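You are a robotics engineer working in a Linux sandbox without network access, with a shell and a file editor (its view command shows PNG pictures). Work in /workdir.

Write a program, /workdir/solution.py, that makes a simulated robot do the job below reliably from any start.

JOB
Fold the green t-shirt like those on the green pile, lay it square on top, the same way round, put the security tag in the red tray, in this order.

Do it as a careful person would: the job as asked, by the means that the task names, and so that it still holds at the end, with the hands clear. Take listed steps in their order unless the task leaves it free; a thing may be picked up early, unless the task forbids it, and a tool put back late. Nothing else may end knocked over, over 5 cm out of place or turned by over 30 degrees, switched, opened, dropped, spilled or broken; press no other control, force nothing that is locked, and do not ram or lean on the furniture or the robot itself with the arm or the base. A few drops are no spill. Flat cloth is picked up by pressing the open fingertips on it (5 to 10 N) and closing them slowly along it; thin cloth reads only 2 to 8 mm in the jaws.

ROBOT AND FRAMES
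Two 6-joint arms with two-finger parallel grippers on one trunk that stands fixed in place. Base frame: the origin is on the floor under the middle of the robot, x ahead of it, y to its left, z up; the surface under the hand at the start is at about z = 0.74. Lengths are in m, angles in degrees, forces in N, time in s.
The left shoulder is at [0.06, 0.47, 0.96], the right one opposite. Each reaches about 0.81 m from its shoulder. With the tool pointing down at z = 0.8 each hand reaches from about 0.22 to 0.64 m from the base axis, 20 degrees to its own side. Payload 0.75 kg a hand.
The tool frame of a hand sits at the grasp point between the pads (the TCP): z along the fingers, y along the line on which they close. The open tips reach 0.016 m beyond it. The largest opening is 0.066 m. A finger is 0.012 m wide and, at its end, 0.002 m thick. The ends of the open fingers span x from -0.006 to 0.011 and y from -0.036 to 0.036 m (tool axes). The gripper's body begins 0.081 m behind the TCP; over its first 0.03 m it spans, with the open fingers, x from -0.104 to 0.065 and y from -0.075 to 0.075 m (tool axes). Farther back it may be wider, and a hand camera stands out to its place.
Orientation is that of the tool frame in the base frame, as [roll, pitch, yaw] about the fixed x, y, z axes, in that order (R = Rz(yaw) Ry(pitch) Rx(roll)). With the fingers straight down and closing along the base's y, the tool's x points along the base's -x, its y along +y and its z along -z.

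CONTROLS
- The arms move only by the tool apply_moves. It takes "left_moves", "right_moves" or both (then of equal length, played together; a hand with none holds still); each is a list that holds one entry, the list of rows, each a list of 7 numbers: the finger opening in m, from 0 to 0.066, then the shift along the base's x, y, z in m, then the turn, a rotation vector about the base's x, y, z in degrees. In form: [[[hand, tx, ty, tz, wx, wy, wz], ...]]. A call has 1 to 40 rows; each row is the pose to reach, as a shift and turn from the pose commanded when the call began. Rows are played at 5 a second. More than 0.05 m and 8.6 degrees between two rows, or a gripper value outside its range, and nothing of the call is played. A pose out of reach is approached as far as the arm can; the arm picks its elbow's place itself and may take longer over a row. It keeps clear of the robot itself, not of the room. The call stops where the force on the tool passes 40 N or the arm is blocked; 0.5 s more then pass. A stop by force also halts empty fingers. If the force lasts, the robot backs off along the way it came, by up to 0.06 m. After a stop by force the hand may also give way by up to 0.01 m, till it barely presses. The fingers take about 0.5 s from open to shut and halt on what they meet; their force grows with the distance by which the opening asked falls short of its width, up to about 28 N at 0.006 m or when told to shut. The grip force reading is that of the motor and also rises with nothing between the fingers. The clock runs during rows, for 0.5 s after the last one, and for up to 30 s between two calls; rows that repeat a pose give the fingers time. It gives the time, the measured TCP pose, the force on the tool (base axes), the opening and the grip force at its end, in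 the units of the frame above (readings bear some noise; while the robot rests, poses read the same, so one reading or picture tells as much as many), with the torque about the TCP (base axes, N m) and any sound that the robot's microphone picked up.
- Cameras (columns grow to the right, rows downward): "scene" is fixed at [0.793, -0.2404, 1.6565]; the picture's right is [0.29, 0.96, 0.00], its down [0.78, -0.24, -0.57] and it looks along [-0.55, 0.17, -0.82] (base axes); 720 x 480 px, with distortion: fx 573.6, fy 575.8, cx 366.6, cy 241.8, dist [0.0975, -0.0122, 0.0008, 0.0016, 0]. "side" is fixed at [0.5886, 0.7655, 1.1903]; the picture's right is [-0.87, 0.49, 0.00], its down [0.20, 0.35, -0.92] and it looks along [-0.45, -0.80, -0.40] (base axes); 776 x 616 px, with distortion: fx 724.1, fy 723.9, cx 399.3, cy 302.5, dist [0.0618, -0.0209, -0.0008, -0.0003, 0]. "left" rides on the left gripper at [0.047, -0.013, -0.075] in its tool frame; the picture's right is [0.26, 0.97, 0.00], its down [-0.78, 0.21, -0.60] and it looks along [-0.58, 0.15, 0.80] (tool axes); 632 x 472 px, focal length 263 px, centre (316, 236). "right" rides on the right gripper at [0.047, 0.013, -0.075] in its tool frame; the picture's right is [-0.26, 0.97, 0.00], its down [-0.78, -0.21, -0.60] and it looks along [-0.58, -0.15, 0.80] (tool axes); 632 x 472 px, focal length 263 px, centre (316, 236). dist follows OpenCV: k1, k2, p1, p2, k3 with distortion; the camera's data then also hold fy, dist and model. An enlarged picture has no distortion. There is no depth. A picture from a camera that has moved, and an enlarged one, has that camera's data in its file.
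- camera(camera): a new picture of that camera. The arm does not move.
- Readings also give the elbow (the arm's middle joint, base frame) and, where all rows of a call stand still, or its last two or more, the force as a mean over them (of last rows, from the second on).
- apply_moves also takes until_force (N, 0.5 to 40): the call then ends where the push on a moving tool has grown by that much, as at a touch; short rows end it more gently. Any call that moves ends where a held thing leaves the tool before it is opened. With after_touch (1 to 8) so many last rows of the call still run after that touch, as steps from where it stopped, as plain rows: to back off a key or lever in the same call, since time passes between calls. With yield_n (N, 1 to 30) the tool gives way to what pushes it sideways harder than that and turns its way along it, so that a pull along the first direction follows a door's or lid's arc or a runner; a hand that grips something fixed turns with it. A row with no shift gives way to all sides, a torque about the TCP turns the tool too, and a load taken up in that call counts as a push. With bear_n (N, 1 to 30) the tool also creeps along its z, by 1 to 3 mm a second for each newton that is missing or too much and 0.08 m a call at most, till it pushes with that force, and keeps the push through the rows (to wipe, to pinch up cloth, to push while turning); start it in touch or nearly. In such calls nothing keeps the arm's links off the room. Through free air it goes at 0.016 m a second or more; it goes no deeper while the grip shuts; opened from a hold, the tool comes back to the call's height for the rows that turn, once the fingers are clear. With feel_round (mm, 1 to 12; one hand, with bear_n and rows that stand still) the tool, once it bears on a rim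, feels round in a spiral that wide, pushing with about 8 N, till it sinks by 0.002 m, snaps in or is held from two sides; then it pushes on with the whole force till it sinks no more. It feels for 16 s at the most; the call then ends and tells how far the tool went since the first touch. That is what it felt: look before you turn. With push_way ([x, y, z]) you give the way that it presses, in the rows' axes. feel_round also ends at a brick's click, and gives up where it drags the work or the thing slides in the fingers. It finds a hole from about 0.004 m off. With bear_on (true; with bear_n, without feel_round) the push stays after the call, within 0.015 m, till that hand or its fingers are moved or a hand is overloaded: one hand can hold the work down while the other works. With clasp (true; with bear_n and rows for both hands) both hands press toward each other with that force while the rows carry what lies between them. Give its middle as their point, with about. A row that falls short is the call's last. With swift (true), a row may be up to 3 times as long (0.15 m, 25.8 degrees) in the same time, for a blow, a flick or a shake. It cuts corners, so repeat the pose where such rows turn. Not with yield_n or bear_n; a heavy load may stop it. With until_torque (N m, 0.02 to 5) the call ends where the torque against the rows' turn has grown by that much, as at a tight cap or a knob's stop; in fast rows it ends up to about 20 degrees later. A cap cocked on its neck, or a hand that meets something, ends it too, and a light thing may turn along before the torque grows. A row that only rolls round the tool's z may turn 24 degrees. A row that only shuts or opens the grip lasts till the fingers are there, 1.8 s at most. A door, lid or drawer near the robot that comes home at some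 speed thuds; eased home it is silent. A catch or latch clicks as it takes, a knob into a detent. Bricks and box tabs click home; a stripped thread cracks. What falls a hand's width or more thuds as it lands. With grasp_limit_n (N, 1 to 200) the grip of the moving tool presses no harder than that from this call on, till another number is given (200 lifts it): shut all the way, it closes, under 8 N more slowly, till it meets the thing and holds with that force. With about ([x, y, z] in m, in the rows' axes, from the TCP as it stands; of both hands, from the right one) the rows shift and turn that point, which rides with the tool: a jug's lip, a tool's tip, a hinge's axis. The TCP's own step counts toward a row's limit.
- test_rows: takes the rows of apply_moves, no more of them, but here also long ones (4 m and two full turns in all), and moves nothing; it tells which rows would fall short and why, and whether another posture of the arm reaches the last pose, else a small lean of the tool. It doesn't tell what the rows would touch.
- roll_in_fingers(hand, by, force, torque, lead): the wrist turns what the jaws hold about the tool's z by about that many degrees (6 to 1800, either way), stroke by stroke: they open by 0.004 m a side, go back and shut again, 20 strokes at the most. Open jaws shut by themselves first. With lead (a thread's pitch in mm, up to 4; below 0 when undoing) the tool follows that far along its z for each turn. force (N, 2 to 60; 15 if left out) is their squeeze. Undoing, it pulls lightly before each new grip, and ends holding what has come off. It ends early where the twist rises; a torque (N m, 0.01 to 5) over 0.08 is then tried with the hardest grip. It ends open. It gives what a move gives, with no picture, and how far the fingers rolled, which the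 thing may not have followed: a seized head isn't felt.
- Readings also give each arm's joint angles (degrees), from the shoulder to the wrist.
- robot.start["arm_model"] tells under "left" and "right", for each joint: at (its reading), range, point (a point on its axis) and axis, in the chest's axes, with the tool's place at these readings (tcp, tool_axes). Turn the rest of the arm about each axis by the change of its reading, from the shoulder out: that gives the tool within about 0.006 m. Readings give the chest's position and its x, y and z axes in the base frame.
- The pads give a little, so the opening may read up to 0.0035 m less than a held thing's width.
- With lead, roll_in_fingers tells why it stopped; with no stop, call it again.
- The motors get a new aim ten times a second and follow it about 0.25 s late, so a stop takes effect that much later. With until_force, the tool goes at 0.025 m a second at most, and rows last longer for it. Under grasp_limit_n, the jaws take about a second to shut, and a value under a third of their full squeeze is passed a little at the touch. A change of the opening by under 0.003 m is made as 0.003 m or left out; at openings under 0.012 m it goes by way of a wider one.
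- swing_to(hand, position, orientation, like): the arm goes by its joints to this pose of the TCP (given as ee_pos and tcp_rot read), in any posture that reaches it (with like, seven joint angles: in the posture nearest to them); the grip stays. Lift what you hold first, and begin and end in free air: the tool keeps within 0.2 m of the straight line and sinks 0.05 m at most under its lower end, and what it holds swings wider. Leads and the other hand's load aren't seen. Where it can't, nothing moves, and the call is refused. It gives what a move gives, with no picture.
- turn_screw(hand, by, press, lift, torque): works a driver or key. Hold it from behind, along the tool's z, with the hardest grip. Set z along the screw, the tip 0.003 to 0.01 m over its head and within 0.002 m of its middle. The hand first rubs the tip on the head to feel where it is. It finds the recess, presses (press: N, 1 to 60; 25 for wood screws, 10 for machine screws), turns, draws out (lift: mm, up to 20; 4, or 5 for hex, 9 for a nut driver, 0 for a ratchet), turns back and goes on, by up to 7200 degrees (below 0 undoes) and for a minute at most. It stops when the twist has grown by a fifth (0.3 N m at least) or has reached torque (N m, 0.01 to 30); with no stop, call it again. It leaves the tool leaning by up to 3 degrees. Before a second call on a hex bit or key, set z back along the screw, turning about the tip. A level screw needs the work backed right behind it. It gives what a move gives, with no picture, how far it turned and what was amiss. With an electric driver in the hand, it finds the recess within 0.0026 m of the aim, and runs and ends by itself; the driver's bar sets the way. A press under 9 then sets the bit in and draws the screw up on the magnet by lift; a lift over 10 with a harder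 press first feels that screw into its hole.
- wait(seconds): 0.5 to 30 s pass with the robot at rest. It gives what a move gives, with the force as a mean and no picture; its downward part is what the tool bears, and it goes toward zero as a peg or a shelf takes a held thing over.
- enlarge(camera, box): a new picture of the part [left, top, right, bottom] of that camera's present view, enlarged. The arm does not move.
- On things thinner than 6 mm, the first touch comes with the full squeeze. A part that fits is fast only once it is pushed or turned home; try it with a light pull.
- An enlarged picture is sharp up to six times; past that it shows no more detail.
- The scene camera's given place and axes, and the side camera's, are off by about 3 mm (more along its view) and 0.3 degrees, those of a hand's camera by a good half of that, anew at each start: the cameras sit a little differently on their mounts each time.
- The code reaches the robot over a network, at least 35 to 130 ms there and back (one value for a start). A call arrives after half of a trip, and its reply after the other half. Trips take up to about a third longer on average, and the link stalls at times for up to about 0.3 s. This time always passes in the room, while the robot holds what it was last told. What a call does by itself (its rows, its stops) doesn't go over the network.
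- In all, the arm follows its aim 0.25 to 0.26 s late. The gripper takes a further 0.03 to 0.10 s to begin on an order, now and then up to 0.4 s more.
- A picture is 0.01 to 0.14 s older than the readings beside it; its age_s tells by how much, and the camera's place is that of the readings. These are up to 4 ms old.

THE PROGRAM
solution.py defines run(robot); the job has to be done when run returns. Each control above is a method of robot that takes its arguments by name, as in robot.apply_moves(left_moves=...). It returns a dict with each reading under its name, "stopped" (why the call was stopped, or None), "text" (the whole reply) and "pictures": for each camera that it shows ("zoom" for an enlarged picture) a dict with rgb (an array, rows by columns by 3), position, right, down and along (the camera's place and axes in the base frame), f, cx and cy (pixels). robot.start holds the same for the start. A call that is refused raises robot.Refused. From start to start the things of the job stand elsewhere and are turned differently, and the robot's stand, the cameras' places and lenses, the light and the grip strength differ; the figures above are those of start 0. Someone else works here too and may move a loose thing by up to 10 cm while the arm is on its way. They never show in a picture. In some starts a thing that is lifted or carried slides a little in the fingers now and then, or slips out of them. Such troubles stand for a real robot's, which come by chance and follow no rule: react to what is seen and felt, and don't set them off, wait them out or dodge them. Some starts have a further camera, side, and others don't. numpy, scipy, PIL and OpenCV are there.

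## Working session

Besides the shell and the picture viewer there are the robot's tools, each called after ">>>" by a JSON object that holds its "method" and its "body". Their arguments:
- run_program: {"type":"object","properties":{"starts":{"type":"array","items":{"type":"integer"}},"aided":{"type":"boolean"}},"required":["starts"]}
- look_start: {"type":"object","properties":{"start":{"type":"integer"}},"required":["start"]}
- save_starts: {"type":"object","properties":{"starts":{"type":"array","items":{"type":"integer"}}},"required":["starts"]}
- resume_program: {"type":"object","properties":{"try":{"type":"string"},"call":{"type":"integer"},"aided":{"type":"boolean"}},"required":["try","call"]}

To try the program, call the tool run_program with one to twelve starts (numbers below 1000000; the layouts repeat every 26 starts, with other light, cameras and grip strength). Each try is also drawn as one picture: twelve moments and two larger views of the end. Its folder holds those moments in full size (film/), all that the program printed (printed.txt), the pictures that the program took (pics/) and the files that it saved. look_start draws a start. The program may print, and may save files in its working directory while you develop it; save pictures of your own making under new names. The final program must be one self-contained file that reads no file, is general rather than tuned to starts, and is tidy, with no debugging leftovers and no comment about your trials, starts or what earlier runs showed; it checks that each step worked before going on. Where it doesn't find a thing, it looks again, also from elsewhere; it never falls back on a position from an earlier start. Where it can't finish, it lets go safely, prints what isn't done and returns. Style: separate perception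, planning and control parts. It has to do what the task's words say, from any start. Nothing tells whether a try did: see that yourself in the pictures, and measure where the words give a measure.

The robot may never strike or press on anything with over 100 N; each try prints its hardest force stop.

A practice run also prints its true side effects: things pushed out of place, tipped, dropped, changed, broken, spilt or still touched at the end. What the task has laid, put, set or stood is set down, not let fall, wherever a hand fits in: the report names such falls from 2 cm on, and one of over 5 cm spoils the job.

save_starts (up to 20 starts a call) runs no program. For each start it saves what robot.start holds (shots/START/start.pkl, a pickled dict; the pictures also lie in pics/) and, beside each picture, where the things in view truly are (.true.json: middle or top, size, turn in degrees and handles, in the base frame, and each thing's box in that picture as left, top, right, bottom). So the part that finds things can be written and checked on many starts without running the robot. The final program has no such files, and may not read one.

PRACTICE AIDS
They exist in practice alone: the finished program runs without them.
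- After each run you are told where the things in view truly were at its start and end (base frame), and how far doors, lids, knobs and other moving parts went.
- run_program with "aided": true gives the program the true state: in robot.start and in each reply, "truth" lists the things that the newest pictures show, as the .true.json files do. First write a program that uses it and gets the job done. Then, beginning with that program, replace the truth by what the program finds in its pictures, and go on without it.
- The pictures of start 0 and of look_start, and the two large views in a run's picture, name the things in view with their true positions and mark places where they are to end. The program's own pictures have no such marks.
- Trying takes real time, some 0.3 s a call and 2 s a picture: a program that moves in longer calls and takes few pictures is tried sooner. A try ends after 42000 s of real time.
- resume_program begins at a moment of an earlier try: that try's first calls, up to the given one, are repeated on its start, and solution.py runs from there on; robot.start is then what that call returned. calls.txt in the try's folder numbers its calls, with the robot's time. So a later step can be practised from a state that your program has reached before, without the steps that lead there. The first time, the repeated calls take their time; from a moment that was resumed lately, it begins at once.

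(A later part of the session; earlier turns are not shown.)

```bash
        """The resting poses of the hands that hold no cloth."""
        return {hand: self.resting(hand) for hand in HANDS if hand not in self.holding}

    def views(self, holds):''')
sub(C,"        poses = {hand: self.resting(hand) for hand in HANDS if hand not in self.holding}\n        for pinch","        poses = self.idle()\n        for pinch")
cut(C,"    def pinch(self","        hands = {p.hand",'''    def pinch(self, pinches, opening, draw=(0.0, 0.0)):
        """Presses the open fingertips on cloth and closes them slowly along it; lets go again unless all hold.

        The hands begin behind their spots and move by draw as they close."""
        self.must({p.hand: [to(tip_pose(p.spot + at(-np.asarray(draw), height), tool(p.yaw, p.lean)), None, speed)
                            for height, speed in ((0.035, 0.2), (0.003, 0.1))] for p in pinches})
        closing = ((1, 0), (1, 0), (1, 0.25), (0.75, 0.5), (0.5, 0.75), (0.25, 1), (0, 1), (0, 1))[not any(draw):]
        stopped = self.arms.move({p.hand: [Step(self.arms.goal(p.hand).p + drawn * at(draw, 0.0), grip=part * opening)
                                           for part, drawn in closing] for p in pinches}, bear_n=6, push_way=[0, 0, -1])
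''')
cut(C,"    def let_go(self):","    def slide(",'''    def let_go(self):
        """After trouble: lowers over the table what the hands may still hold, opens them and lifts them clear."""
        tips = {hand: self.arms.tip(hand) for hand in self.holding if self.arms.width(hand) > 0.001}
        lowered = {hand: [to(carrying(hand, at(np.maximum(tip[:2], [0.42, -1.0]), STACK_TOP), self.yaw[hand]))]
                   for hand, tip in tips.items() if tip[2] > STACK_TOP + 0.02}
        if lowered:
            self.arms.move(lowered)
        self.holding = set()
        self.arms.move({hand: [Step(grip=0.056), Step(), to(raised(hand, self.arms.goal(hand), 0.05))] for hand in HANDS},
                       grasp_limit_n=200)

''')
sub(C,"        self.travel({hand: raised(hand, poses[0], 0.1), OTHER[hand]: self.resting(OTHER[hand])})","        self.travel({**self.idle(), hand: raised(hand, poses[0], 0.1)})")
sub(C,'''    def settle(self''','''    def push(self, hand, poses):
        """Lowers the open hand beside a thing, takes it through some poses and lifts it out."""
        self.travel({**self.idle(), hand: raised(hand, poses[0], 0.13)})
        self.must({hand: [to(raised(hand, poses[0], 0.1))]})
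        self.settle(hand, poses[0])
        self.must({hand: [to(pose, None, 0.07) for pose in poses[1:-1]] + [Step(), to(poses[-1], None, 0.1),
                                                                           to(raised(hand, poses[-1], 0.13), None, 0.15)]})

    def settle(self''')
E
python3 /tmp/e.py && cat > src/e_job.py <<'E'


# ======================================================================
# The job
# ======================================================================

FOLDING, STACKING, TAG_AWAY = "fold the shirt", "lay it square on the pile", "put the tag in the tray"
PILE_BACK, TRAY_BACK = "put the pile back", "put the tray back"


class Job:
    def __init__(self, robot):
        self.calibration = Calibration()
        self.arms = Arms(robot, self.calibration)
        self.eyes = Eyes(robot, self.arms, self.calibration)
        self.hands = Hands(self.arms, self.eyes)
        self.undone = {FOLDING, STACKING, TAG_AWAY}
        self.table = self.cloth = self.tag = self.tray = self.tray_home = self.pile_home = None
        self.frame, self.folded = None, set()           # of the spread shirt, and its sides that are folded in
        self.pile = self.top = None                     # the frames of the pile and of the shirt on top
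        self.beneath = None                             # the pile as seen from the shirt, once that is laid on it

    def persist(self, step, *args, tries=3, then=None):
        """Does a step; after trouble lets go and does it anew."""
        for left in reversed(range(tries)):
            try:
                return step(*args)
            except Trouble:
                self.hands.let_go()
                if not left:
                    raise
                if then:
                    then()

    # ---------------------------------------------------------------- looking

    def survey(self):
        """Looks over the table, measures the arms' errors on what stands there, and finds all things."""
        views = []
        for index, poses in enumerate(zip(*(survey_poses(hand) for hand in HANDS))):
            views += self.hands.views_from(dict(zip(HANDS, poses)))
            views += [self.eyes.view(name) for name in self.eyes.fixed if index == 3]
        self.eyes.learn_fingers(views)
        self.calibration.fit(views)
        self.pile = find_pile([view for view in views if view.name in HANDS])
        views += self.look_at_pile()
        self.calibration.fit(views)
        self.table = Table(*table_edges(views))
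        views = [view for view in views if view.name in HANDS]
        self.pile = self.pile_home = self.top = find_top_shirt(views, self.pile)[0]
        self.tray, self.tag = (self.find(kind, None, views) for kind in ("tray", "tag"))
        self.cloth = self.cloth_in(views) or self.look()

    def views_of(self, x, y):
        """Pictures of a place from above, by the hands that reach there."""
        hands = [hand for hand in HANDS if y * SIDE[hand] > -0.2]
        views = []
        if len(hands) == 2:
            for lean in (0.0, 27.0):
                views += self.hands.views({hand: Hold((x, y + 0.19 * SIDE[hand], 1.08 + lean / 900.0), -98.0 * SIDE[hand], lean)
                                           for hand in HANDS})
        else:
            for aside, yaw in ((-0.09, -60.0), (0.07, 30.0)):
                views += self.hands.views({hand: Hold((max(x - 0.06, 0.3), y - aside * SIDE[hand], 1.08), yaw * SIDE[hand])
                                           for hand in hands})
        return views

    def cloth_in(self, views):
        return find_cloth(views, [block(PILE_SIZE[0] + 0.035, PILE_SIZE[1] + 0.03, self.pile, PILE_TOP + 0.003)])

    def look(self, spot=None):
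        """Looks at the shirt anew: where it is expected, else to both sides."""
        x, y = self.table.spread[:2] - [SHIRT_LENGTH / 2, 0.0] if spot is None else spot[:2]
        for place in ((x, np.clip(y, -0.15, 0.15)), (0.45, -0.3), (0.45, 0.3)):
            cloth = self.cloth_in(self.views_of(*place))
            if cloth:
                self.cloth, self.frame = cloth, None if self.frame is None else cloth.fit(self.frame, self.folded)
                return cloth
        raise Trouble("the shirt is not to be seen")

    def find(self, kind, near, views=()):
        """The tray or the tag: in some pictures, else looked for around its last place, else all over the table."""
        state = find_thing(views, kind, near)
        if state is None and near is not None:
            state = find_thing(self.views_of(*near[:2]), kind, near)
        for y in (-0.45, 0.0, 0.35, -0.65):
            if state is None:
                state = find_thing(self.views_of(0.42, y), kind)
        if state is None:
            raise Trouble(f"the {kind} is not to be seen")
        return state

    def look_at_pile(self):
        """Finds the pile by its top shirt, near its last place or else on its side of the table; returns the pictures."""
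        last = [] if self.pile is None else [self.pile]
        for place in last + [np.array([0.5, y, 0.0]) for y in (-0.2, -0.4, -0.6)]:
            views = [view for pose in overhead_poses(place) for view in self.hands.views_from({"right": pose})]
            found = find_top_shirt(views, place)
            if found is not None:
                self.top, self.top_height = found
                self.pile = self.top if self.beneath is None else frame_from(self.beneath, self.top)
                return views
        raise Trouble("the pile is not to be seen")

    # ---------------------------------------------------------------- the tray, the tag and the pile

    def approach(self, kind, state, hand, stages):
        """Comes down to the tray or the tag through the Holds that stages gives for it; follows it if it has moved."""
        stage, searched = 0, False
        for _ in range(8):
            holds = stages(state)
            if stage == 0:
                self.hands.travel({**self.hands.idle(), hand: carrying(hand, *holds[0])})
            else:
                self.hands.settle(hand, carrying(hand, *holds[stage]))
            before, seen = state, find_thing([self.eyes.view(hand)], kind, state)
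            if seen is None and not searched:
                state, stage, searched = self.find(kind, state), 0, True
                continue
            state = state if seen is None else seen
            stage = stage + 1 if distance(state[:2], before[:2]) < 0.02 else 0
            if stage == len(holds):
                return state
        raise Trouble(f"the {kind} could not be approached")

    def move_tray(self, goal):
        """Lifts the tray a little by its left wall and sets it down in another frame."""
        def over(frame, spot, z):
            yaw = wrap(2 * frame[2]) / 2
            return Hold(at(placed(spot, (*frame[:2], yaw)), TABLE_Z + z), yaw)

        wall = (0.0, TRAY_SIZE[1] / 2 - 0.003)
        start = self.tray = self.approach("tray", self.tray, "left", lambda frame: [over(frame, (-0.01, 0.01), 0.2)])
        self.tray_home = start if self.tray_home is None else self.tray_home
        self.undone.add(TRAY_BACK)
        self.hands.must({"left": [to(carrying("left", *over(start, wall, 0.055)), 0.04)]})
        self.hands.grasp("left", over(start, wall, 0.013), 0.0005)
        self.hands.bring("left", [over(start, wall, 0.025), over(goal, wall, 0.025)])
        self.hands.set_down("left", over(goal, wall, 0.015), 0.035)
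        self.tray = self.find("tray", goal)
        if distance(self.tray[:2], goal[:2]) > 0.025 or abs(wrap(2 * (self.tray[2] - goal[2]))) > 30.0:
            raise Trouble("the tray does not stand where it should")

    def move_tag(self, hand, goal):
        """Carries the tag low over the table to a spot, or into the tray if the goal is that."""
        pile = Box(self.pile, PILE_SIZE, PILE_TOP + 0.01 if self.beneath is None else STACK_TOP + 0.005)
        tray = Box(self.tray, TRAY_SIZE, TABLE_Z + TRAY_SIZE[2])
        last = (goal, [pile], goal[2]) if goal is self.tray else (goal, [pile, tray], None)

        def stages(tag):
            lean, (yaw, _) = grasp_postures(hand, [(tag, [pile, tray], None), last])
            return [Hold(at(tag, TABLE_Z + z), yaw, lean) for z in (0.12, 0.045)]

        self.tag = self.approach("tag", self.tag, hand, stages)
        lean, yaws = grasp_postures(hand, [(self.tag, [pile, tray], None), last])
        self.hands.grasp(hand, Hold(at(self.tag, TABLE_Z + 0.002), yaws[0], lean), 0.03)
        way = self.table.tag_way(hand, self.tag, goal, pile, tray)
        self.hands.bring(hand, [Hold(point, -90.0 * SIDE[hand] if point[0] < 0.31 and 0 < index < len(way) - 1 else yaw, lean)
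                                for index, (point, yaw) in enumerate(zip(way, np.linspace(*yaws, len(way))))])
        self.tag = np.r_[goal[:2], 0.0]
        self.hands.set_down(hand, Hold(at(goal, TABLE_Z + 0.008), yaws[1], lean), 0.06)

    def slide_pile(self, goal):
        """Presses on the pile and slides it into a frame."""
        for within in (0.012, 0.015, 0.025, 0.035):
            way, turn = goal[:2] - self.pile[:2], wrap(goal[2] - self.pile[2])
            if np.linalg.norm(way) < within and abs(turn) < 500.0 * within:
                return
            if within == 0.035:
                raise Trouble("the pile did not slide into place")
            self.undone.add(PILE_BACK)
            self.hands.slide(self.pile, goal[:2] + 0.012 * unit(way), PILE_TOP, 1.08 * turn)
            self.pile = goal
            self.look_at_pile()

    def push_pile(self, goal):
        """Pushes the pile into a frame by its sides, so that the shirt on top stays as it lies."""
        def within(reach, angle):
            return distance(self.pile[:2], goal[:2]) < reach and abs(wrap(self.pile[2] - goal[2])) < angle

        for _ in range(8):
            push = None if within(0.02, 12.0) else pile_push(self.pile, goal, self.tag)
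            if push is None:
                break
            self.hands.push("right", push[1])
            self.pile = push[0]
            self.look_at_pile()
        if not within(0.04, 24.0):
            raise Trouble("the pile did not get back to its place")

    def make_room(self):
        """Moves the tray, the tag and the pile out of the shirt's way."""
        berth = self.table.tray_berth(self.tray)
        if berth is not None:
            self.persist(self.move_tray, berth)
        aside = self.table.pile_berth(self.pile_home)
        berth = self.table.tag_berth(self.tag, [self.pile_home, aside, self.table.pile_dock(aside)])
        if berth is not None:
            self.persist(self.move_tag, "right", berth)
            self.tag = self.find("tag", self.tag)
        self.persist(self.slide_pile, aside, then=self.look_at_pile)

    def put_back(self):
        """Returns the pile and the tray to their places."""
        if PILE_BACK in self.undone:
            self.persist(self.slide_pile if self.beneath is None else self.push_pile, self.pile_home, then=self.look_at_pile)
            self.undone.remove(PILE_BACK)
        if TRAY_BACK in self.undone:
            self.persist(self.move_tray, self.tray_home)
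            self.undone.remove(TRAY_BACK)

    def put_tag_in_tray(self):
        for _ in range(7):
            self.tray, self.tag = self.find("tray", self.tray), self.find("tag", self.tag)
            if (np.abs(seen_from(self.tag[:2], self.tray)) < np.array(TRAY_SIZE[:2]) / 2 - 0.015).all():
                return self.undone.remove(TAG_AWAY)
            try:
                self.move_tag(*self.table.tag_leg(self.tag, self.tray, self.pile))
            except Trouble:
                self.hands.let_go()
        raise Trouble("the tag did not get into the tray")

    # ---------------------------------------------------------------- spreading

    def take(self, plan, opening=0.036, draw=(0.0, 0.0)):
        """Pinches the shirt as a plan says; looks and plans anew if it has moved or is missed."""
        for attempt in range(3):
            pinches = plan(self.cloth)
            if not pinches or None in pinches:
                raise Trouble("the shirt is out of reach")
            views = self.hands.hover(pinches, opening)
            if attempt or all(self.cloth.still_in(view, pinch.spot) for view, pinch in zip(views, pinches)):
                if self.hands.pinch(pinches, opening, draw):
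                    return pinches
            if self.hands.holding:
                break
            self.look(self.cloth.centre)
        raise Trouble("the shirt could not be pinched")

    def fetch(self, tip):
        """Slides the heap so that a tip of it comes within the left hand's reach."""
        spot = points_of(self.cloth.field < 0.8 * self.cloth.field.min()).mean(0)
        goal = spot + [max(0.5, self.table.near + 0.22), self.table.y + 0.05] - tip
        self.hands.slide(spot, goal, TABLE_Z + 0.025)
        self.look(goal)

    def stretch(self):
        """Hangs the shirt from a tip, takes the tip farthest from that too, and lays it out between them."""
        def by_tip(hand, tip):
            return pinch_at(hand, tip + 0.012 * self.cloth.inward(tip))

        first = by_tip("left", self.cloth.handle())
        if first is None or first.lean > 30.0:
            self.fetch(self.cloth.handle())
        first, = self.take(lambda cloth: [by_tip("left", cloth.handle())], 0.044)
        x, y = max(0.48, self.table.near + 0.2), self.table.y
        self.hands.carry({"left": [at(first.spot, 0.9), (x, y - 0.08, 1.23), (x, y - 0.1, 1.19),
                                   (x, y + 0.06, 0.98), (x, y + 0.27, 0.8)]})
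        self.cloth = self.cloth_in(self.hands.views({"right": Hold((x - 0.15, y - 0.16, 1.08), 0.0)}))
        if not self.cloth:
            raise Trouble("the shirt is not to be seen")
        held = self.arms.tip("left")[:2]
        second, = self.take(lambda cloth: [by_tip("right", max(cloth.outline, key=lambda p: distance(p, held) - 0.35 * p[0]))], 0.044)
        half = min(0.22, distance(second.spot[:2], held) / 2 + 0.025)
        start = max(self.table.near + 0.02, 0.27)
        path = ((x - 0.06, 0.95), (start, 1.1), (start, 1.06), (start + 0.15, 0.92), (start + 0.35, 0.765))
        self.hands.carry({hand: [(ahead, y + SIDE[hand] * half, z) for ahead, z in path] for hand in HANDS})
        # The right sleeve is turned in on top, so that it cannot end up under the shirt.
        self.hands.carry({"right": [(start + 0.35 - back, y - half + inward, z)
                                    for back, inward, z in ((0.005, 0.03, 0.8), (0.015, 0.08, 0.8), (0.025, 0.115, 0.775))]}, 0.14)
        self.hands.release(opening=0.04)

    def hem(self):
        """The frame of the hem, if it lies straight and toward the robot."""
        misfit, hem = min([item for item in self.cloth.hems() if abs(wrap(item[1][2])) < 40], key=lambda item: item[0],
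                          default=(1.0, None))
        return hem if misfit < HEM_MISFIT else None

    def lay_by_hem(self, hem):
        """Lifts the shirt by the corners of its hem and draws it out flat toward the robot."""
        self.take(lambda cloth: hem_pinches(cloth, hem))
        span = HEM_WIDTH - 0.034
        y, end = self.table.y, self.table.spread[0] - SHIRT_LENGTH + 0.02
        top = TABLE_Z + SHIRT_LENGTH + 0.025
        far, farther = farthest_for_both(y, span, top), farthest_for_both(y, span, top - 0.06)
        path = ((hem[0] + 0.05, 0.86, 0), (far - 0.2, top - 0.1, 0), (far - 0.1, top, 0), (far, top, 0),
                (farther, top - 0.06, 0), ((farther + end) / 2 + 0.02, 0.93, 20), (end + 0.05, 0.785, 15),
                (end, TABLE_Z + 0.015, 0))
        self.hands.carry({hand: [Hold((x, y + SIDE[hand] * span / 2, z), -90.0 * SIDE[hand], lean, 0.0)
                                 for x, z, lean in path] for hand in HANDS})
        self.hands.release((-0.008, 0.0))

    def spread(self):
        """Works on the shirt until it lies flat, face down, with its hem toward the robot."""
        lays = 0
        for _ in range(10):
            hem = None if lays and self.cloth.printed else self.hem()
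            if hem is None:
                self.stretch()
            elif hem[0] < self.table.near + 0.004:
                spot = placed([0.2, 0.0], hem)
                self.hands.slide(spot, spot + [0.07, 0.0], TABLE_Z + 0.008)
                hem = None
            else:
                self.lay_by_hem(hem)
            lays = 0 if hem is None else lays + 1
            cloth = self.look()
            if lays and not cloth.printed:
                frame = cloth.fit(self.table.spread)
                if (cloth.share(placed(BODY_OUTLINE, frame), self.table.near) > 0.9
                        and (cloth.collar_depth(frame) > 0.006 or lays > 2)):
                    self.frame = frame
                    return
        raise Trouble("the shirt did not spread")

    # ---------------------------------------------------------------- folding

    def fold_over(self, plan, height, side=None):
        """Takes a point of the shirt over to its goal, if a plan finds one; the side given is then folded in."""
        if not plan(self.cloth):
            return
        pinch, = self.take(plan)
        start, goal = self.arms.tip(pinch.hand), at(pinch.goal, TABLE_Z + height)
        self.hands.carry({pinch.hand: arc(start, goal, max(0.4 * distance(start, goal), 0.025))}, 0.16)
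        self.hands.release(0.012 * unit(goal - start)[:2])
        self.folded |= {side} - {None}
        self.look()

    def fold_in(self, side, part):
        """Folds in what stands out on a part of one side."""
        reach = self.cloth.sleeve_reach(self.frame, side)
        self.fold_over(lambda cloth: side_fold(cloth, self.frame, side, part, self.table.near),
                       0.03 if side < 0 and part is not HEM else 0.018, side)
        if part is SLEEVE and reach > HEM_WIDTH / 2 - 0.02:
            self.fold_over(lambda cloth: sleeve_tuck(self.frame, side, reach), 0.03)

    def fold_sides(self):
        """Folds both sides in, so that a strip as wide as the pile is left."""
        for part in (SLEEVE, HEM, ANYWHERE):
            for side in (1, -1):
                self.persist(self.fold_in, side, part, then=self.look)
            self.push_on()
        if np.abs(self.cloth.strip(self.frame)[1] - PILE_SIZE[1]).max() > 0.045:
            raise Trouble("the sides did not fold in")

    def push_on(self):
        """Slides the shirt away from the robot if its hem lies too near to be pinched."""
        hem = self.frame[0] - SHIRT_LENGTH
        if hem < max(self.table.near - 0.015, NEAREST_X - 0.03):
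            shift = np.array([max(self.table.near + 0.03, NEAREST_X + 0.01) - hem, 0.0])
            spot = placed([-0.14, 0.0], self.frame)
            spot[0] = min(spot[0], 0.61 - shift[0])
            self.hands.slide(spot, spot + shift, TABLE_Z + 0.015)
            self.look()

    def fold_half(self):
        """Lays the hem on the shoulders; returns the frame of the package, x toward its collar."""
        def strip():
            return self.cloth.strip(self.frame)[0]

        pinches = self.take(lambda cloth: end_pinches(cloth, strip(), -0.38, -1, 0.01, max(NEAREST_X, self.table.near + 0.008)))
        frame = strip()
        paths = half_fold(self.cloth, frame, pinches)
        self.hands.carry(paths, 0.14)
        self.hands.release(0.012 * direction(frame[2]))
        package, size = self.look(paths["left"][-1].tip[:2] - [0.08, 0.07]).box(frame[2])
        if np.abs(size - PILE_SIZE).max() > 0.04:
            raise Trouble("the shirt did not fold in half")
        self.frame = None
        return package

    # ---------------------------------------------------------------- stacking

    def turn_round(self, package):
        """Slides the package nearer and turns its crease away from the robot; returns its frame, x toward the crease."""
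        self.hands.slide(package, self.table.turning, TABLE_Z + 0.012)
        package = self.look(self.table.turning).box(package[2])[0] + [0.0, 0.0, -180.0]
        for goal in (self.table.turning, self.table.lifting, self.table.lifting):
            turn = wrap(goal[2] - package[2])
            if distance(package[:2], goal[:2]) > 0.025 or abs(turn) > 14.0:
                self.hands.slide(package, goal, TABLE_Z + 0.012, 1.08 * turn)
                package = self.look(goal).box(goal[2])[0]
        return package

    def lay_on_pile(self, package):
        """Lifts the package by its crease and draws it onto the pile from beyond, collar side up."""
        def plan(cloth):
            return end_pinches(cloth, cloth.box(package[2])[0], 0.05, 1, CREASE[0])

        if plan(self.cloth) is None:
            raise Trouble("the folded shirt is out of reach")
        self.persist(self.slide_pile, self.table.pile_dock(self.pile, hull(self.cloth.outline), plan(self.cloth)[1]),
                     then=self.look_at_pile)
        pinches = self.take(plan, 0.044, -CREASE[1] * direction(package[2]))
        self.hands.carry(onto_pile(*self.cloth.box(package[2]), pinches, self.pile), 0.12)
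        self.hands.release(-0.012 * direction(self.pile[2]), 0.03)
        self.look_at_stack()

    def look_at_stack(self):
        """Finds how the shirt lies on the pile, which has stayed in its place; returns the pictures."""
        pile = self.pile
        views = self.look_at_pile()
        if self.top_height < PILE_TOP + 0.008 or distance(self.top[:2], pile[:2]) > 0.07:
            raise Trouble("the shirt does not lie on the pile")
        self.pile, self.beneath = pile, frame_in(pile, self.top)
        return views

    def square_up(self):
        """Draws the collar of the laid shirt to the middle of the pile."""
        for _ in range(2):
            pinch = abs(collar_offset(self.top, self.pile)) > COLLAR_SLACK and collar_pull(self.top, self.pile)
            if not pinch:
                return
            self.hands.hover([pinch], 0.03)
            if self.hands.pinch([pinch], 0.03):
                start = self.arms.tip("right")
                self.hands.carry({"right": arc(start, at(pinch.goal, STACK_TOP - 0.004), 0.012)}, 0.06)
                self.hands.release(opening=0.03)
            self.look_at_stack()

    def lies_square(self):
        return abs(collar_offset(self.top, self.pile)) < 0.025 and overhang(self.look_at_pile(), self.pile).max() < 0.025

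    # ---------------------------------------------------------------- all steps

    def fold_and_stack(self):
        self.make_room()
        self.persist(self.spread, then=self.look)
        self.fold_sides()
        package = self.persist(self.fold_half, tries=2)
        self.undone.discard(FOLDING)
        self.lay_on_pile(self.turn_round(package))

    def begin_anew(self):
        self.undone.add(FOLDING)
        self.frame, self.folded = None, set()
        self.look()

    def do(self):
        self.persist(self.survey, tries=2)
        try:
            self.persist(self.fold_and_stack, then=self.begin_anew)
            self.persist(self.square_up, then=self.look_at_stack)
        finally:
            self.put_back()
        if self.lies_square():
            self.undone.remove(STACKING)
        self.put_tag_in_tray()


CREASE = (0.01, 0.0)
COLLAR_SLACK = 0.016


def run(robot):
    job = Job(robot)
    try:
        job.do()
        job.hands.travel(job.hands.idle())
    except (Trouble, robot.Refused) as trouble:
        print(f"Stopped: {trouble}")
        job.hands.let_go()
    if job.undone:
        print("Not done:", "; ".join(sorted(job.undone)))
E
cat > /tmp/e.py <<'E'
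exec(open('/workdir/tools/ed.py').read())
sub(V,"    def fit(self, views, within):","    def fit(self, views):"); sub(V,"agreeing(sightings, kind, within) for kind in","agreeing(sightings, kind, 0.09) for kind in")
sub(J,"self.pile = self.top = None                     # the frames of the pile and of the shirt on top","self.pile = self.top = self.top_height = None   # the frames of the pile and of the shirt on top")
H='/workdir/dev/hooks.py'
sub(H,"_wrap(Hands,'pinch',before=lambda s,p,o:","_wrap(Hands,'pinch',before=lambda s,p,*o:")
sub(H,"_wrap(Job,'look_at_pile',after=lambda s,r: (trace('pile',s.pile),truths('  true')))","_wrap(Job,'look_at_pile',after=lambda s,r: (trace('pile',s.pile,round(s.top_height,3)),truths('  true')))")
cut(H,"def _onpile(","_wrap(Job,'put_back'",'''def _onpile(s,r,*a):
    shot('onpile',r,lines=[rectangle(*PILE_SIZE,s.pile)],z=PILE_TOP+0.015); judge(STAGE[0])
    trace('STACK',frame_in(s.top,s.pile),'collar',round(collar_offset(s.top,s.pile),3),'over',overhang(r,s.pile),'h',round(s.top_height,3))
_wrap(Job,'look_at_stack',after=_onpile)
_wrap(Job,'look_at_pile',after=lambda s,r: STAGE[0] in('back','tray','check') and s.beneath is not None and _onpile(s,r))
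_wrap(Job,'square_up',before=_stage('square')); _wrap(Job,'lies_square',before=_stage('check'))
_wrap(Hands,'push',before=lambda s,h,p:trace('push',np.round(p[0].p,3),np.round(p[-2].p,3)),after=lambda s,r,*a:state('pushed',s.arms))
_pp=pile_push
def pile_push(*a):
    r=_pp(*a); trace('pushplan',a[0],'->',r and r[0],'goal',a[1]); return r
_wrap(Cloth,'sleeve_reach',after=lambda s,r,f,side:trace('reach',side,round(r,3)))
_carry=Hands.carry
def _split(s,paths,*a,**k):
    if STAGE[0]!='drape' or not SPY.truth: return _carry(s,paths,*a,**k)
    for i,j in ((0,4),(4,6),(6,8),(8,99)):
        _carry(s,{h:p[i:j] for h,p in paths.items()},*a,**k)
        if j==99: return
        for n in ('scene','right'):
            s.eyes.robot.camera(camera=n)
            if any(t['name']=='green t-shirt' for t in SPY.truth): break
        t=SPY.shirt(); L,R=s.arms.tip('left'),s.arms.tip('right'); m=(L+R)/2; f=np.r_[m[:2],bearing(L-R)-90]
        q=lambda p:np.round(1000*np.r_[seen_from(p[:2],f),p[2]-m[2]]).astype(int).tolist() if len(p)>2 else np.round(1000*seen_from(p[:2],f)).astype(int).tolist()
        trace('HANG',j,'yaw',round(f[2]),'L',q(L),'miss',*[np.round(1000*(s.arms.tip(h)-paths[h][j-1].tip)).astype(int) for h in HANDS],'neck',q(t['neck']),'own',*[q(c) for c in t['own_corners']])
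Hands.carry=_split
''')
sub(H,"round(s.share(placed(BODY_OUTLINE,r)),3)","round(s.share(placed(BODY_OUTLINE,r),JOB[0].table.near),3)")
sub(H,"('pile','tray','tag','pile_home','tray_home','pile_top')","('pile','tray','tag','pile_home','tray_home','top','top_height','beneath','frame','folded','undone')")
sub(H,"('fold_sides','fold_half','turn_round','lay_on_pile')","('fold_sides','fold_half','turn_round','lay_on_pile','square_up','put_back')")
sub('/workdir/dev/dbg.py',"if not by or max(by)>0.025 or 'stretched' not in l: trace('NOTE',l[:10],'..',l[-170:])","i=max(l.find('out of reach'),l.find('ended'),l.find('short')-60,0)\n                        if not by or max(by)>0.02 or 'stretched' not in l: trace('NOTE',l[i:i+170])")
M='/workdir/tools/mock.py'
sub(M,"Job.find=lambda J,k,near,v=():near;","_f=Job.find; Job.find=lambda J,k,near,v=():_f(J,k,near,v) if near is None else near;")
sub(M,"Job.look_at_pile=lambda J:J.pile_top;","Job.look_at_pile=lap; G['overhang']=lambda *a:np.zeros(4); G['shot']=lambda *a,**k:0;")
sub(M,"Job.cloth_in=cloth_in;",'''def lap(J):
    for p in G['overhead_poses'](J.pile): J.hands.travel({**J.hands.idle(),'right':p})
    first=G['STAGE'][0]=='drape' and J.hands.arms.robot.r.rel and abs(J.arms.grip['left']-0.066)<1 and CNT.get('laid')
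    J.top=G['frame_from']([0.01,-0.02,-7],J.pile) if first and J.beneath is None else J.pile; J.top_height=0.83; return []
_r=G['Hands'].release
def rel(s,*a,**k): CNT['laid']=G['STAGE'][0]=='drape'; return _r(s,*a,**k)
G['Hands'].release=rel
Job.cloth_in=cloth_in;''')
E
python3 /tmp/e.py; python3 tools/build.py dev/top.py dev/dbg.py dev/hooks.py && for s in 0 3 12 17 20 23; do (echo "== $s"; python3 tools/mock.py $s 2>&1 | tail -12 | cut -c1-220); done
```

```text
== 0
reach drape right [ 0.48 -0.21  1.12] [(4, -5)]
reach drape right [0.43 0.02 0.85] [(1, -5)]
reach drape right [ 0.48 -0.21  1.12] [(4, -5)]
reach square right [ 0.49 -0.15  0.93] [(1, -5), (2, -2)]
reach square right [ 0.48 -0.21  1.12] [(4, -5)]
reach back right [ 0.38 -0.06  0.89] [(1, -5)]
reach back right [ 0.54 -0.37  1.12] [(4, -10)]
reach back right [ 0.41 -0.23  0.9 ] [(1, -10)]
reach back right [ 0.55 -0.43  1.12] [(3, -6)]
reach check right [ 0.47 -0.46  1.12] [(1, -6), (2, -6)]
reach check right [ 0.55 -0.43  1.12] [(3, -6)]
ok 312.5999999999999
== 3
reach start right [ 0.52 -0.6   1.13] [(3, -12)]
reach tag right [ 0.33 -0.41  0.76] [(1, -6)]
Stopped: a thing to be slid is out of reach
Not done: lay it square on the pile; put the tag in the tray
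ok 606.1999999999997
== 12
reach drape right [ 0.47 -0.22  1.13] [(4, -6)]
reach drape right [0.44 0.03 0.86] [(1, -6)]
reach drape right [ 0.47 -0.22  1.13] [(4, -6)]
reach square right [ 0.48 -0.14  0.94] [(1, -6), (2, -2)]
reach square right [ 0.47 -0.22  1.13] [(4, -6)]
reach back right [ 0.35 -0.07  0.9 ] [(1, -6)]
ok 330.1999999999999
== 17
reach side left [ 0.59 -0.05  0.86] [(1, -3), (2, -3), (3, -4)]
reach drape right [ 0.47 -0.23  1.12] [(4, -10)]
reach drape right [ 0.41 -0.    0.84] [(1, -10), (2, -5)]
reach drape right [ 0.47 -0.23  1.12] [(4, -10)]
reach square right [ 0.47 -0.16  0.93] [(1, -10), (2, -9)]
reach square right [ 0.47 -0.23  1.12] [(4, -10)]
reach back right [ 0.37 -0.08  0.89] [(1, -10)]
reach back right [ 0.52 -0.39  1.12] [(4, -14)]
reach back right [ 0.41 -0.25  0.89] [(1, -14)]
reach back right [ 0.54 -0.53  1.12] [(3, -8)]
reach back right [ 0.5  -0.39  0.89] [(1, -8)]
ok 402.7999999999997
== 20
reach start right [ 0.49 -0.26  1.12] [(15, -8), (16, -5)]
reach drape right [ 0.46 -0.21  1.13] [(4, -6)]
reach drape right [0.42 0.02 0.85] [(1, -6)]
reach drape right [ 0.46 -0.21  1.13] [(4, -6)]
reach square right [ 0.48 -0.14  0.94] [(1, -6)]
reach square right [ 0.46 -0.21  1.13] [(4, -6)]
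reach back right [ 0.27 -0.23  0.9 ] [(1, -6)]
ok 359.19999999999976
== 23
reach side left [ 0.59 -0.05  0.86] [(1, -3), (2, -3), (3, -5)]
reach half left [0.66 0.06 0.87] [(3, -2)]
reach drape right [ 0.46 -0.21  1.13] [(4, -6)]
reach drape right [ 0.42 -0.01  0.85] [(1, -6)]
reach drape right [ 0.46 -0.21  1.13] [(4, -6)]
reach square right [ 0.48 -0.14  0.94] [(1, -6)]
reach square right [ 0.46 -0.21  1.13] [(4, -6)]
reach back right [ 0.37 -0.05  0.9 ] [(1, -6)]
reach back right [ 0.54 -0.53  1.13] [(3, -7)]
reach check right [ 0.46 -0.52  1.13] [(1, -7), (2, -7)]
reach check right [ 0.54 -0.53  1.13] [(3, -7)]
ok 356.39999999999986
```

```bash
cd /workdir && wc -l src/*.py dev/*.py | grep -v state && cat src/a_geometry.py
```

```text
   170 src/a_geometry.py
   564 src/b_vision.py
   439 src/c_plan.py
   277 src/d_control.py
   464 src/e_job.py
    93 dev/base0.py
    49 dev/dbg.py
    80 dev/e6.py
     4 dev/e7.py
    11 dev/e8.py
    83 dev/hooks.py
    21 dev/resume.py
    18 dev/t1.py
    13 dev/top.py
    21 dev/x1.py
  2309 total
"""Fold the green t-shirt, lay it on the green pile, put the security tag in the red tray."""
from collections import namedtuple
from itertools import product

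import cv2
import numpy as np
from scipy import ndimage
from scipy.optimize import least_squares, minimize
from scipy.spatial.transform import Rotation

# ======================================================================
# Geometry and kinematics
# ======================================================================

HANDS = ("left", "right")
SIDE = {"left": 1.0, "right": -1.0}
OTHER = {"left": "right", "right": "left"}
SHOULDER = {hand: np.array([0.06, 0.47 * SIDE[hand], 0.96]) for hand in HANDS}
UPPER_ARM, FOREARM, WRIST = 0.30594, 0.3, 0.2
UPPER_ARM_BEND = 11.31
JOINT_LOW = np.array([-170.0, -100.0, 14.0, -170.0, -100.0, -170.0])
JOINT_HIGH = np.array([170.0, 68.0, 170.0, 170.0, 122.0, 170.0])
FINGERS_DOWN = np.diag([-1.0, 1.0, -1.0])
TIP = 0.016                 # the fingertips reach this far beyond the TCP
OPEN = 0.066
TABLE_Z = 0.74
UP = np.array([0.0, 0.0, 1.0])

Pose = namedtuple("Pose", "p R")


class Trouble(Exception):
    """A step did not work."""


def rot_z(degrees):
    c, s = np.cos(np.radians(degrees)), np.sin(np.radians(degrees))
    return np.array([[c, -s, 0.0], [s, c, 0.0], [0.0, 0.0, 1.0]])


def rot_y(degrees):
    c, s = np.cos(np.radians(degrees)), np.sin(np.radians(degrees))
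    return np.array([[c, 0.0, s], [0.0, 1.0, 0.0], [-s, 0.0, c]])


def turn_matrix(vector):
    """The rotation of a rotation vector in degrees."""
    return cv2.Rodrigues(np.radians(np.asarray(vector, float)))[0]


def turn_vector(matrix):
    return Rotation.from_matrix(matrix).as_rotvec(degrees=True)


def wrap(degrees):
    return (degrees + 180.0) % 360.0 - 180.0


def bearing(vector):
    return np.degrees(np.arctan2(vector[1], vector[0]))


def direction(degrees):
    return np.array([np.cos(np.radians(degrees)), np.sin(np.radians(degrees))])


def unit(vector):
    return vector / (np.linalg.norm(vector) + 1e-12)


def across(vector):
    """The plane vector a quarter turn to the left."""
    return np.array([-vector[1], vector[0]])


def distance(a, b):
    return float(np.linalg.norm(np.asarray(a) - np.asarray(b)))


def at(xy, z):
    return np.array([xy[0], xy[1], z], float)


def placed(points, frame):
    """Plane points given in a frame (x, y, yaw), in the base frame."""
    return np.asarray(points, float) @ rot_z(frame[2])[:2, :2].T + np.asarray(frame[:2])


def seen_from(points, frame):
    """Plane points given in the base frame, in a frame (x, y, yaw)."""
    return (np.asarray(points, float) - np.asarray(frame[:2])) @ rot_z(frame[2])[:2, :2]


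def frame_in(frame, base):
    """A frame as it is seen from another."""
    return np.r_[seen_from(frame[:2], base), wrap(frame[2] - base[2])]


def frame_from(offset, base):
    """The frame that lies at an offset from another."""
    return np.r_[placed(offset[:2], base), wrap(base[2] + offset[2])]


def tool(yaw, lean=0.0, lean_to=None):
    """Fingers down, closing across the heading yaw, then leaning to point toward lean_to."""
    axis = at(-across(direction(yaw if lean_to is None else lean_to)), 0.0)
    return turn_matrix(axis * lean) @ rot_z(yaw) @ FINGERS_DOWN


def heading(hand, point):
    return bearing(np.asarray(point)[:2] - SHOULDER[hand][:2])


def arm_points(hand, q):
    """Elbow and wrist centre at the joint angles q."""
    waist = rot_z(q[0])
    elbow = SHOULDER[hand] + UPPER_ARM * waist @ rot_y(q[1] + UPPER_ARM_BEND)[:, 2]
    return elbow, elbow + FOREARM * waist @ rot_y(q[1] + q[2])[:, 2]


def forward(hand, q):
    R = rot_z(q[0]) @ rot_y(q[1] + q[2]) @ rot_z(q[3]) @ rot_y(q[4]) @ rot_z(q[5])
    return Pose(arm_points(hand, q)[1] + WRIST * R[:, 2], R)


def inverse(hand, pose):
    """Joint angles with the elbow up and the forearm unflipped; too far a pose stretches the arm."""
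    v = pose.p - WRIST * pose.R[:, 2] - SHOULDER[hand]
    out, span = np.hypot(v[0], v[1]), np.linalg.norm(v)
    cosine = (UPPER_ARM ** 2 + span ** 2 - FOREARM ** 2) / (2 * UPPER_ARM * span)
    upper = np.arctan2(out, v[2]) - np.arccos(np.clip(cosine, -1.0, 1.0))
    fore = np.degrees(np.arctan2(out - UPPER_ARM * np.sin(upper), v[2] - UPPER_ARM * np.cos(upper)))
    shoulder = np.degrees(upper) - UPPER_ARM_BEND
    W = (rot_z(bearing(v)) @ rot_y(fore)).T @ pose.R
    roll, spin = bearing(W[:2, 2]), bearing((-W[2, 0], W[2, 1]))
    pitch = np.degrees(np.arccos(np.clip(W[2, 2], -1.0, 1.0)))
    if abs(roll) > 110.0:
        roll, pitch, spin = wrap(roll + 180.0), -pitch, wrap(spin + 180.0)
    return np.array([bearing(v), shoulder, fore - shoulder, roll, pitch, spin])


def leeway(hand, pose):
    """Degrees by which the arm stays inside its limits and off its stretched postures."""
    q = inverse(hand, pose)
    return min((q - JOINT_LOW).min(), (JOINT_HIGH - q).min(), q[4] - 8.0, 80.0 - abs(q[3]))


class ArmErrors:
    """The offsets between an arm's read and true joint angles, and of its camera on its mount."""

    def __init__(self, hand, values=None):
        self.hand = hand
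        self.values = np.zeros(12) if values is None else np.asarray(values, float)

    def shifted(self, pose, sign, q=None):
        q = inverse(self.hand, pose) if q is None else q
        before, after = forward(self.hand, q), forward(self.hand, q + sign * self.values[:6])
        return Pose(pose.p + after.p - before.p, after.R @ before.R.T @ pose.R)

    def true(self, read, q=None):
        return self.shifted(read, 1.0, q)

    def read(self, true):
        return self.shifted(true, -1.0)

    def camera(self, read, camera, q=None):
        """The true pose of the camera whose pose was given beside the tool pose read."""
        true = self.true(read, q)
        offset = read.R.T @ (camera.p - read.p) + self.values[9:]
        return Pose(true.p + true.R @ offset, true.R @ turn_matrix(self.values[6:9]) @ read.R.T @ camera.R)
```

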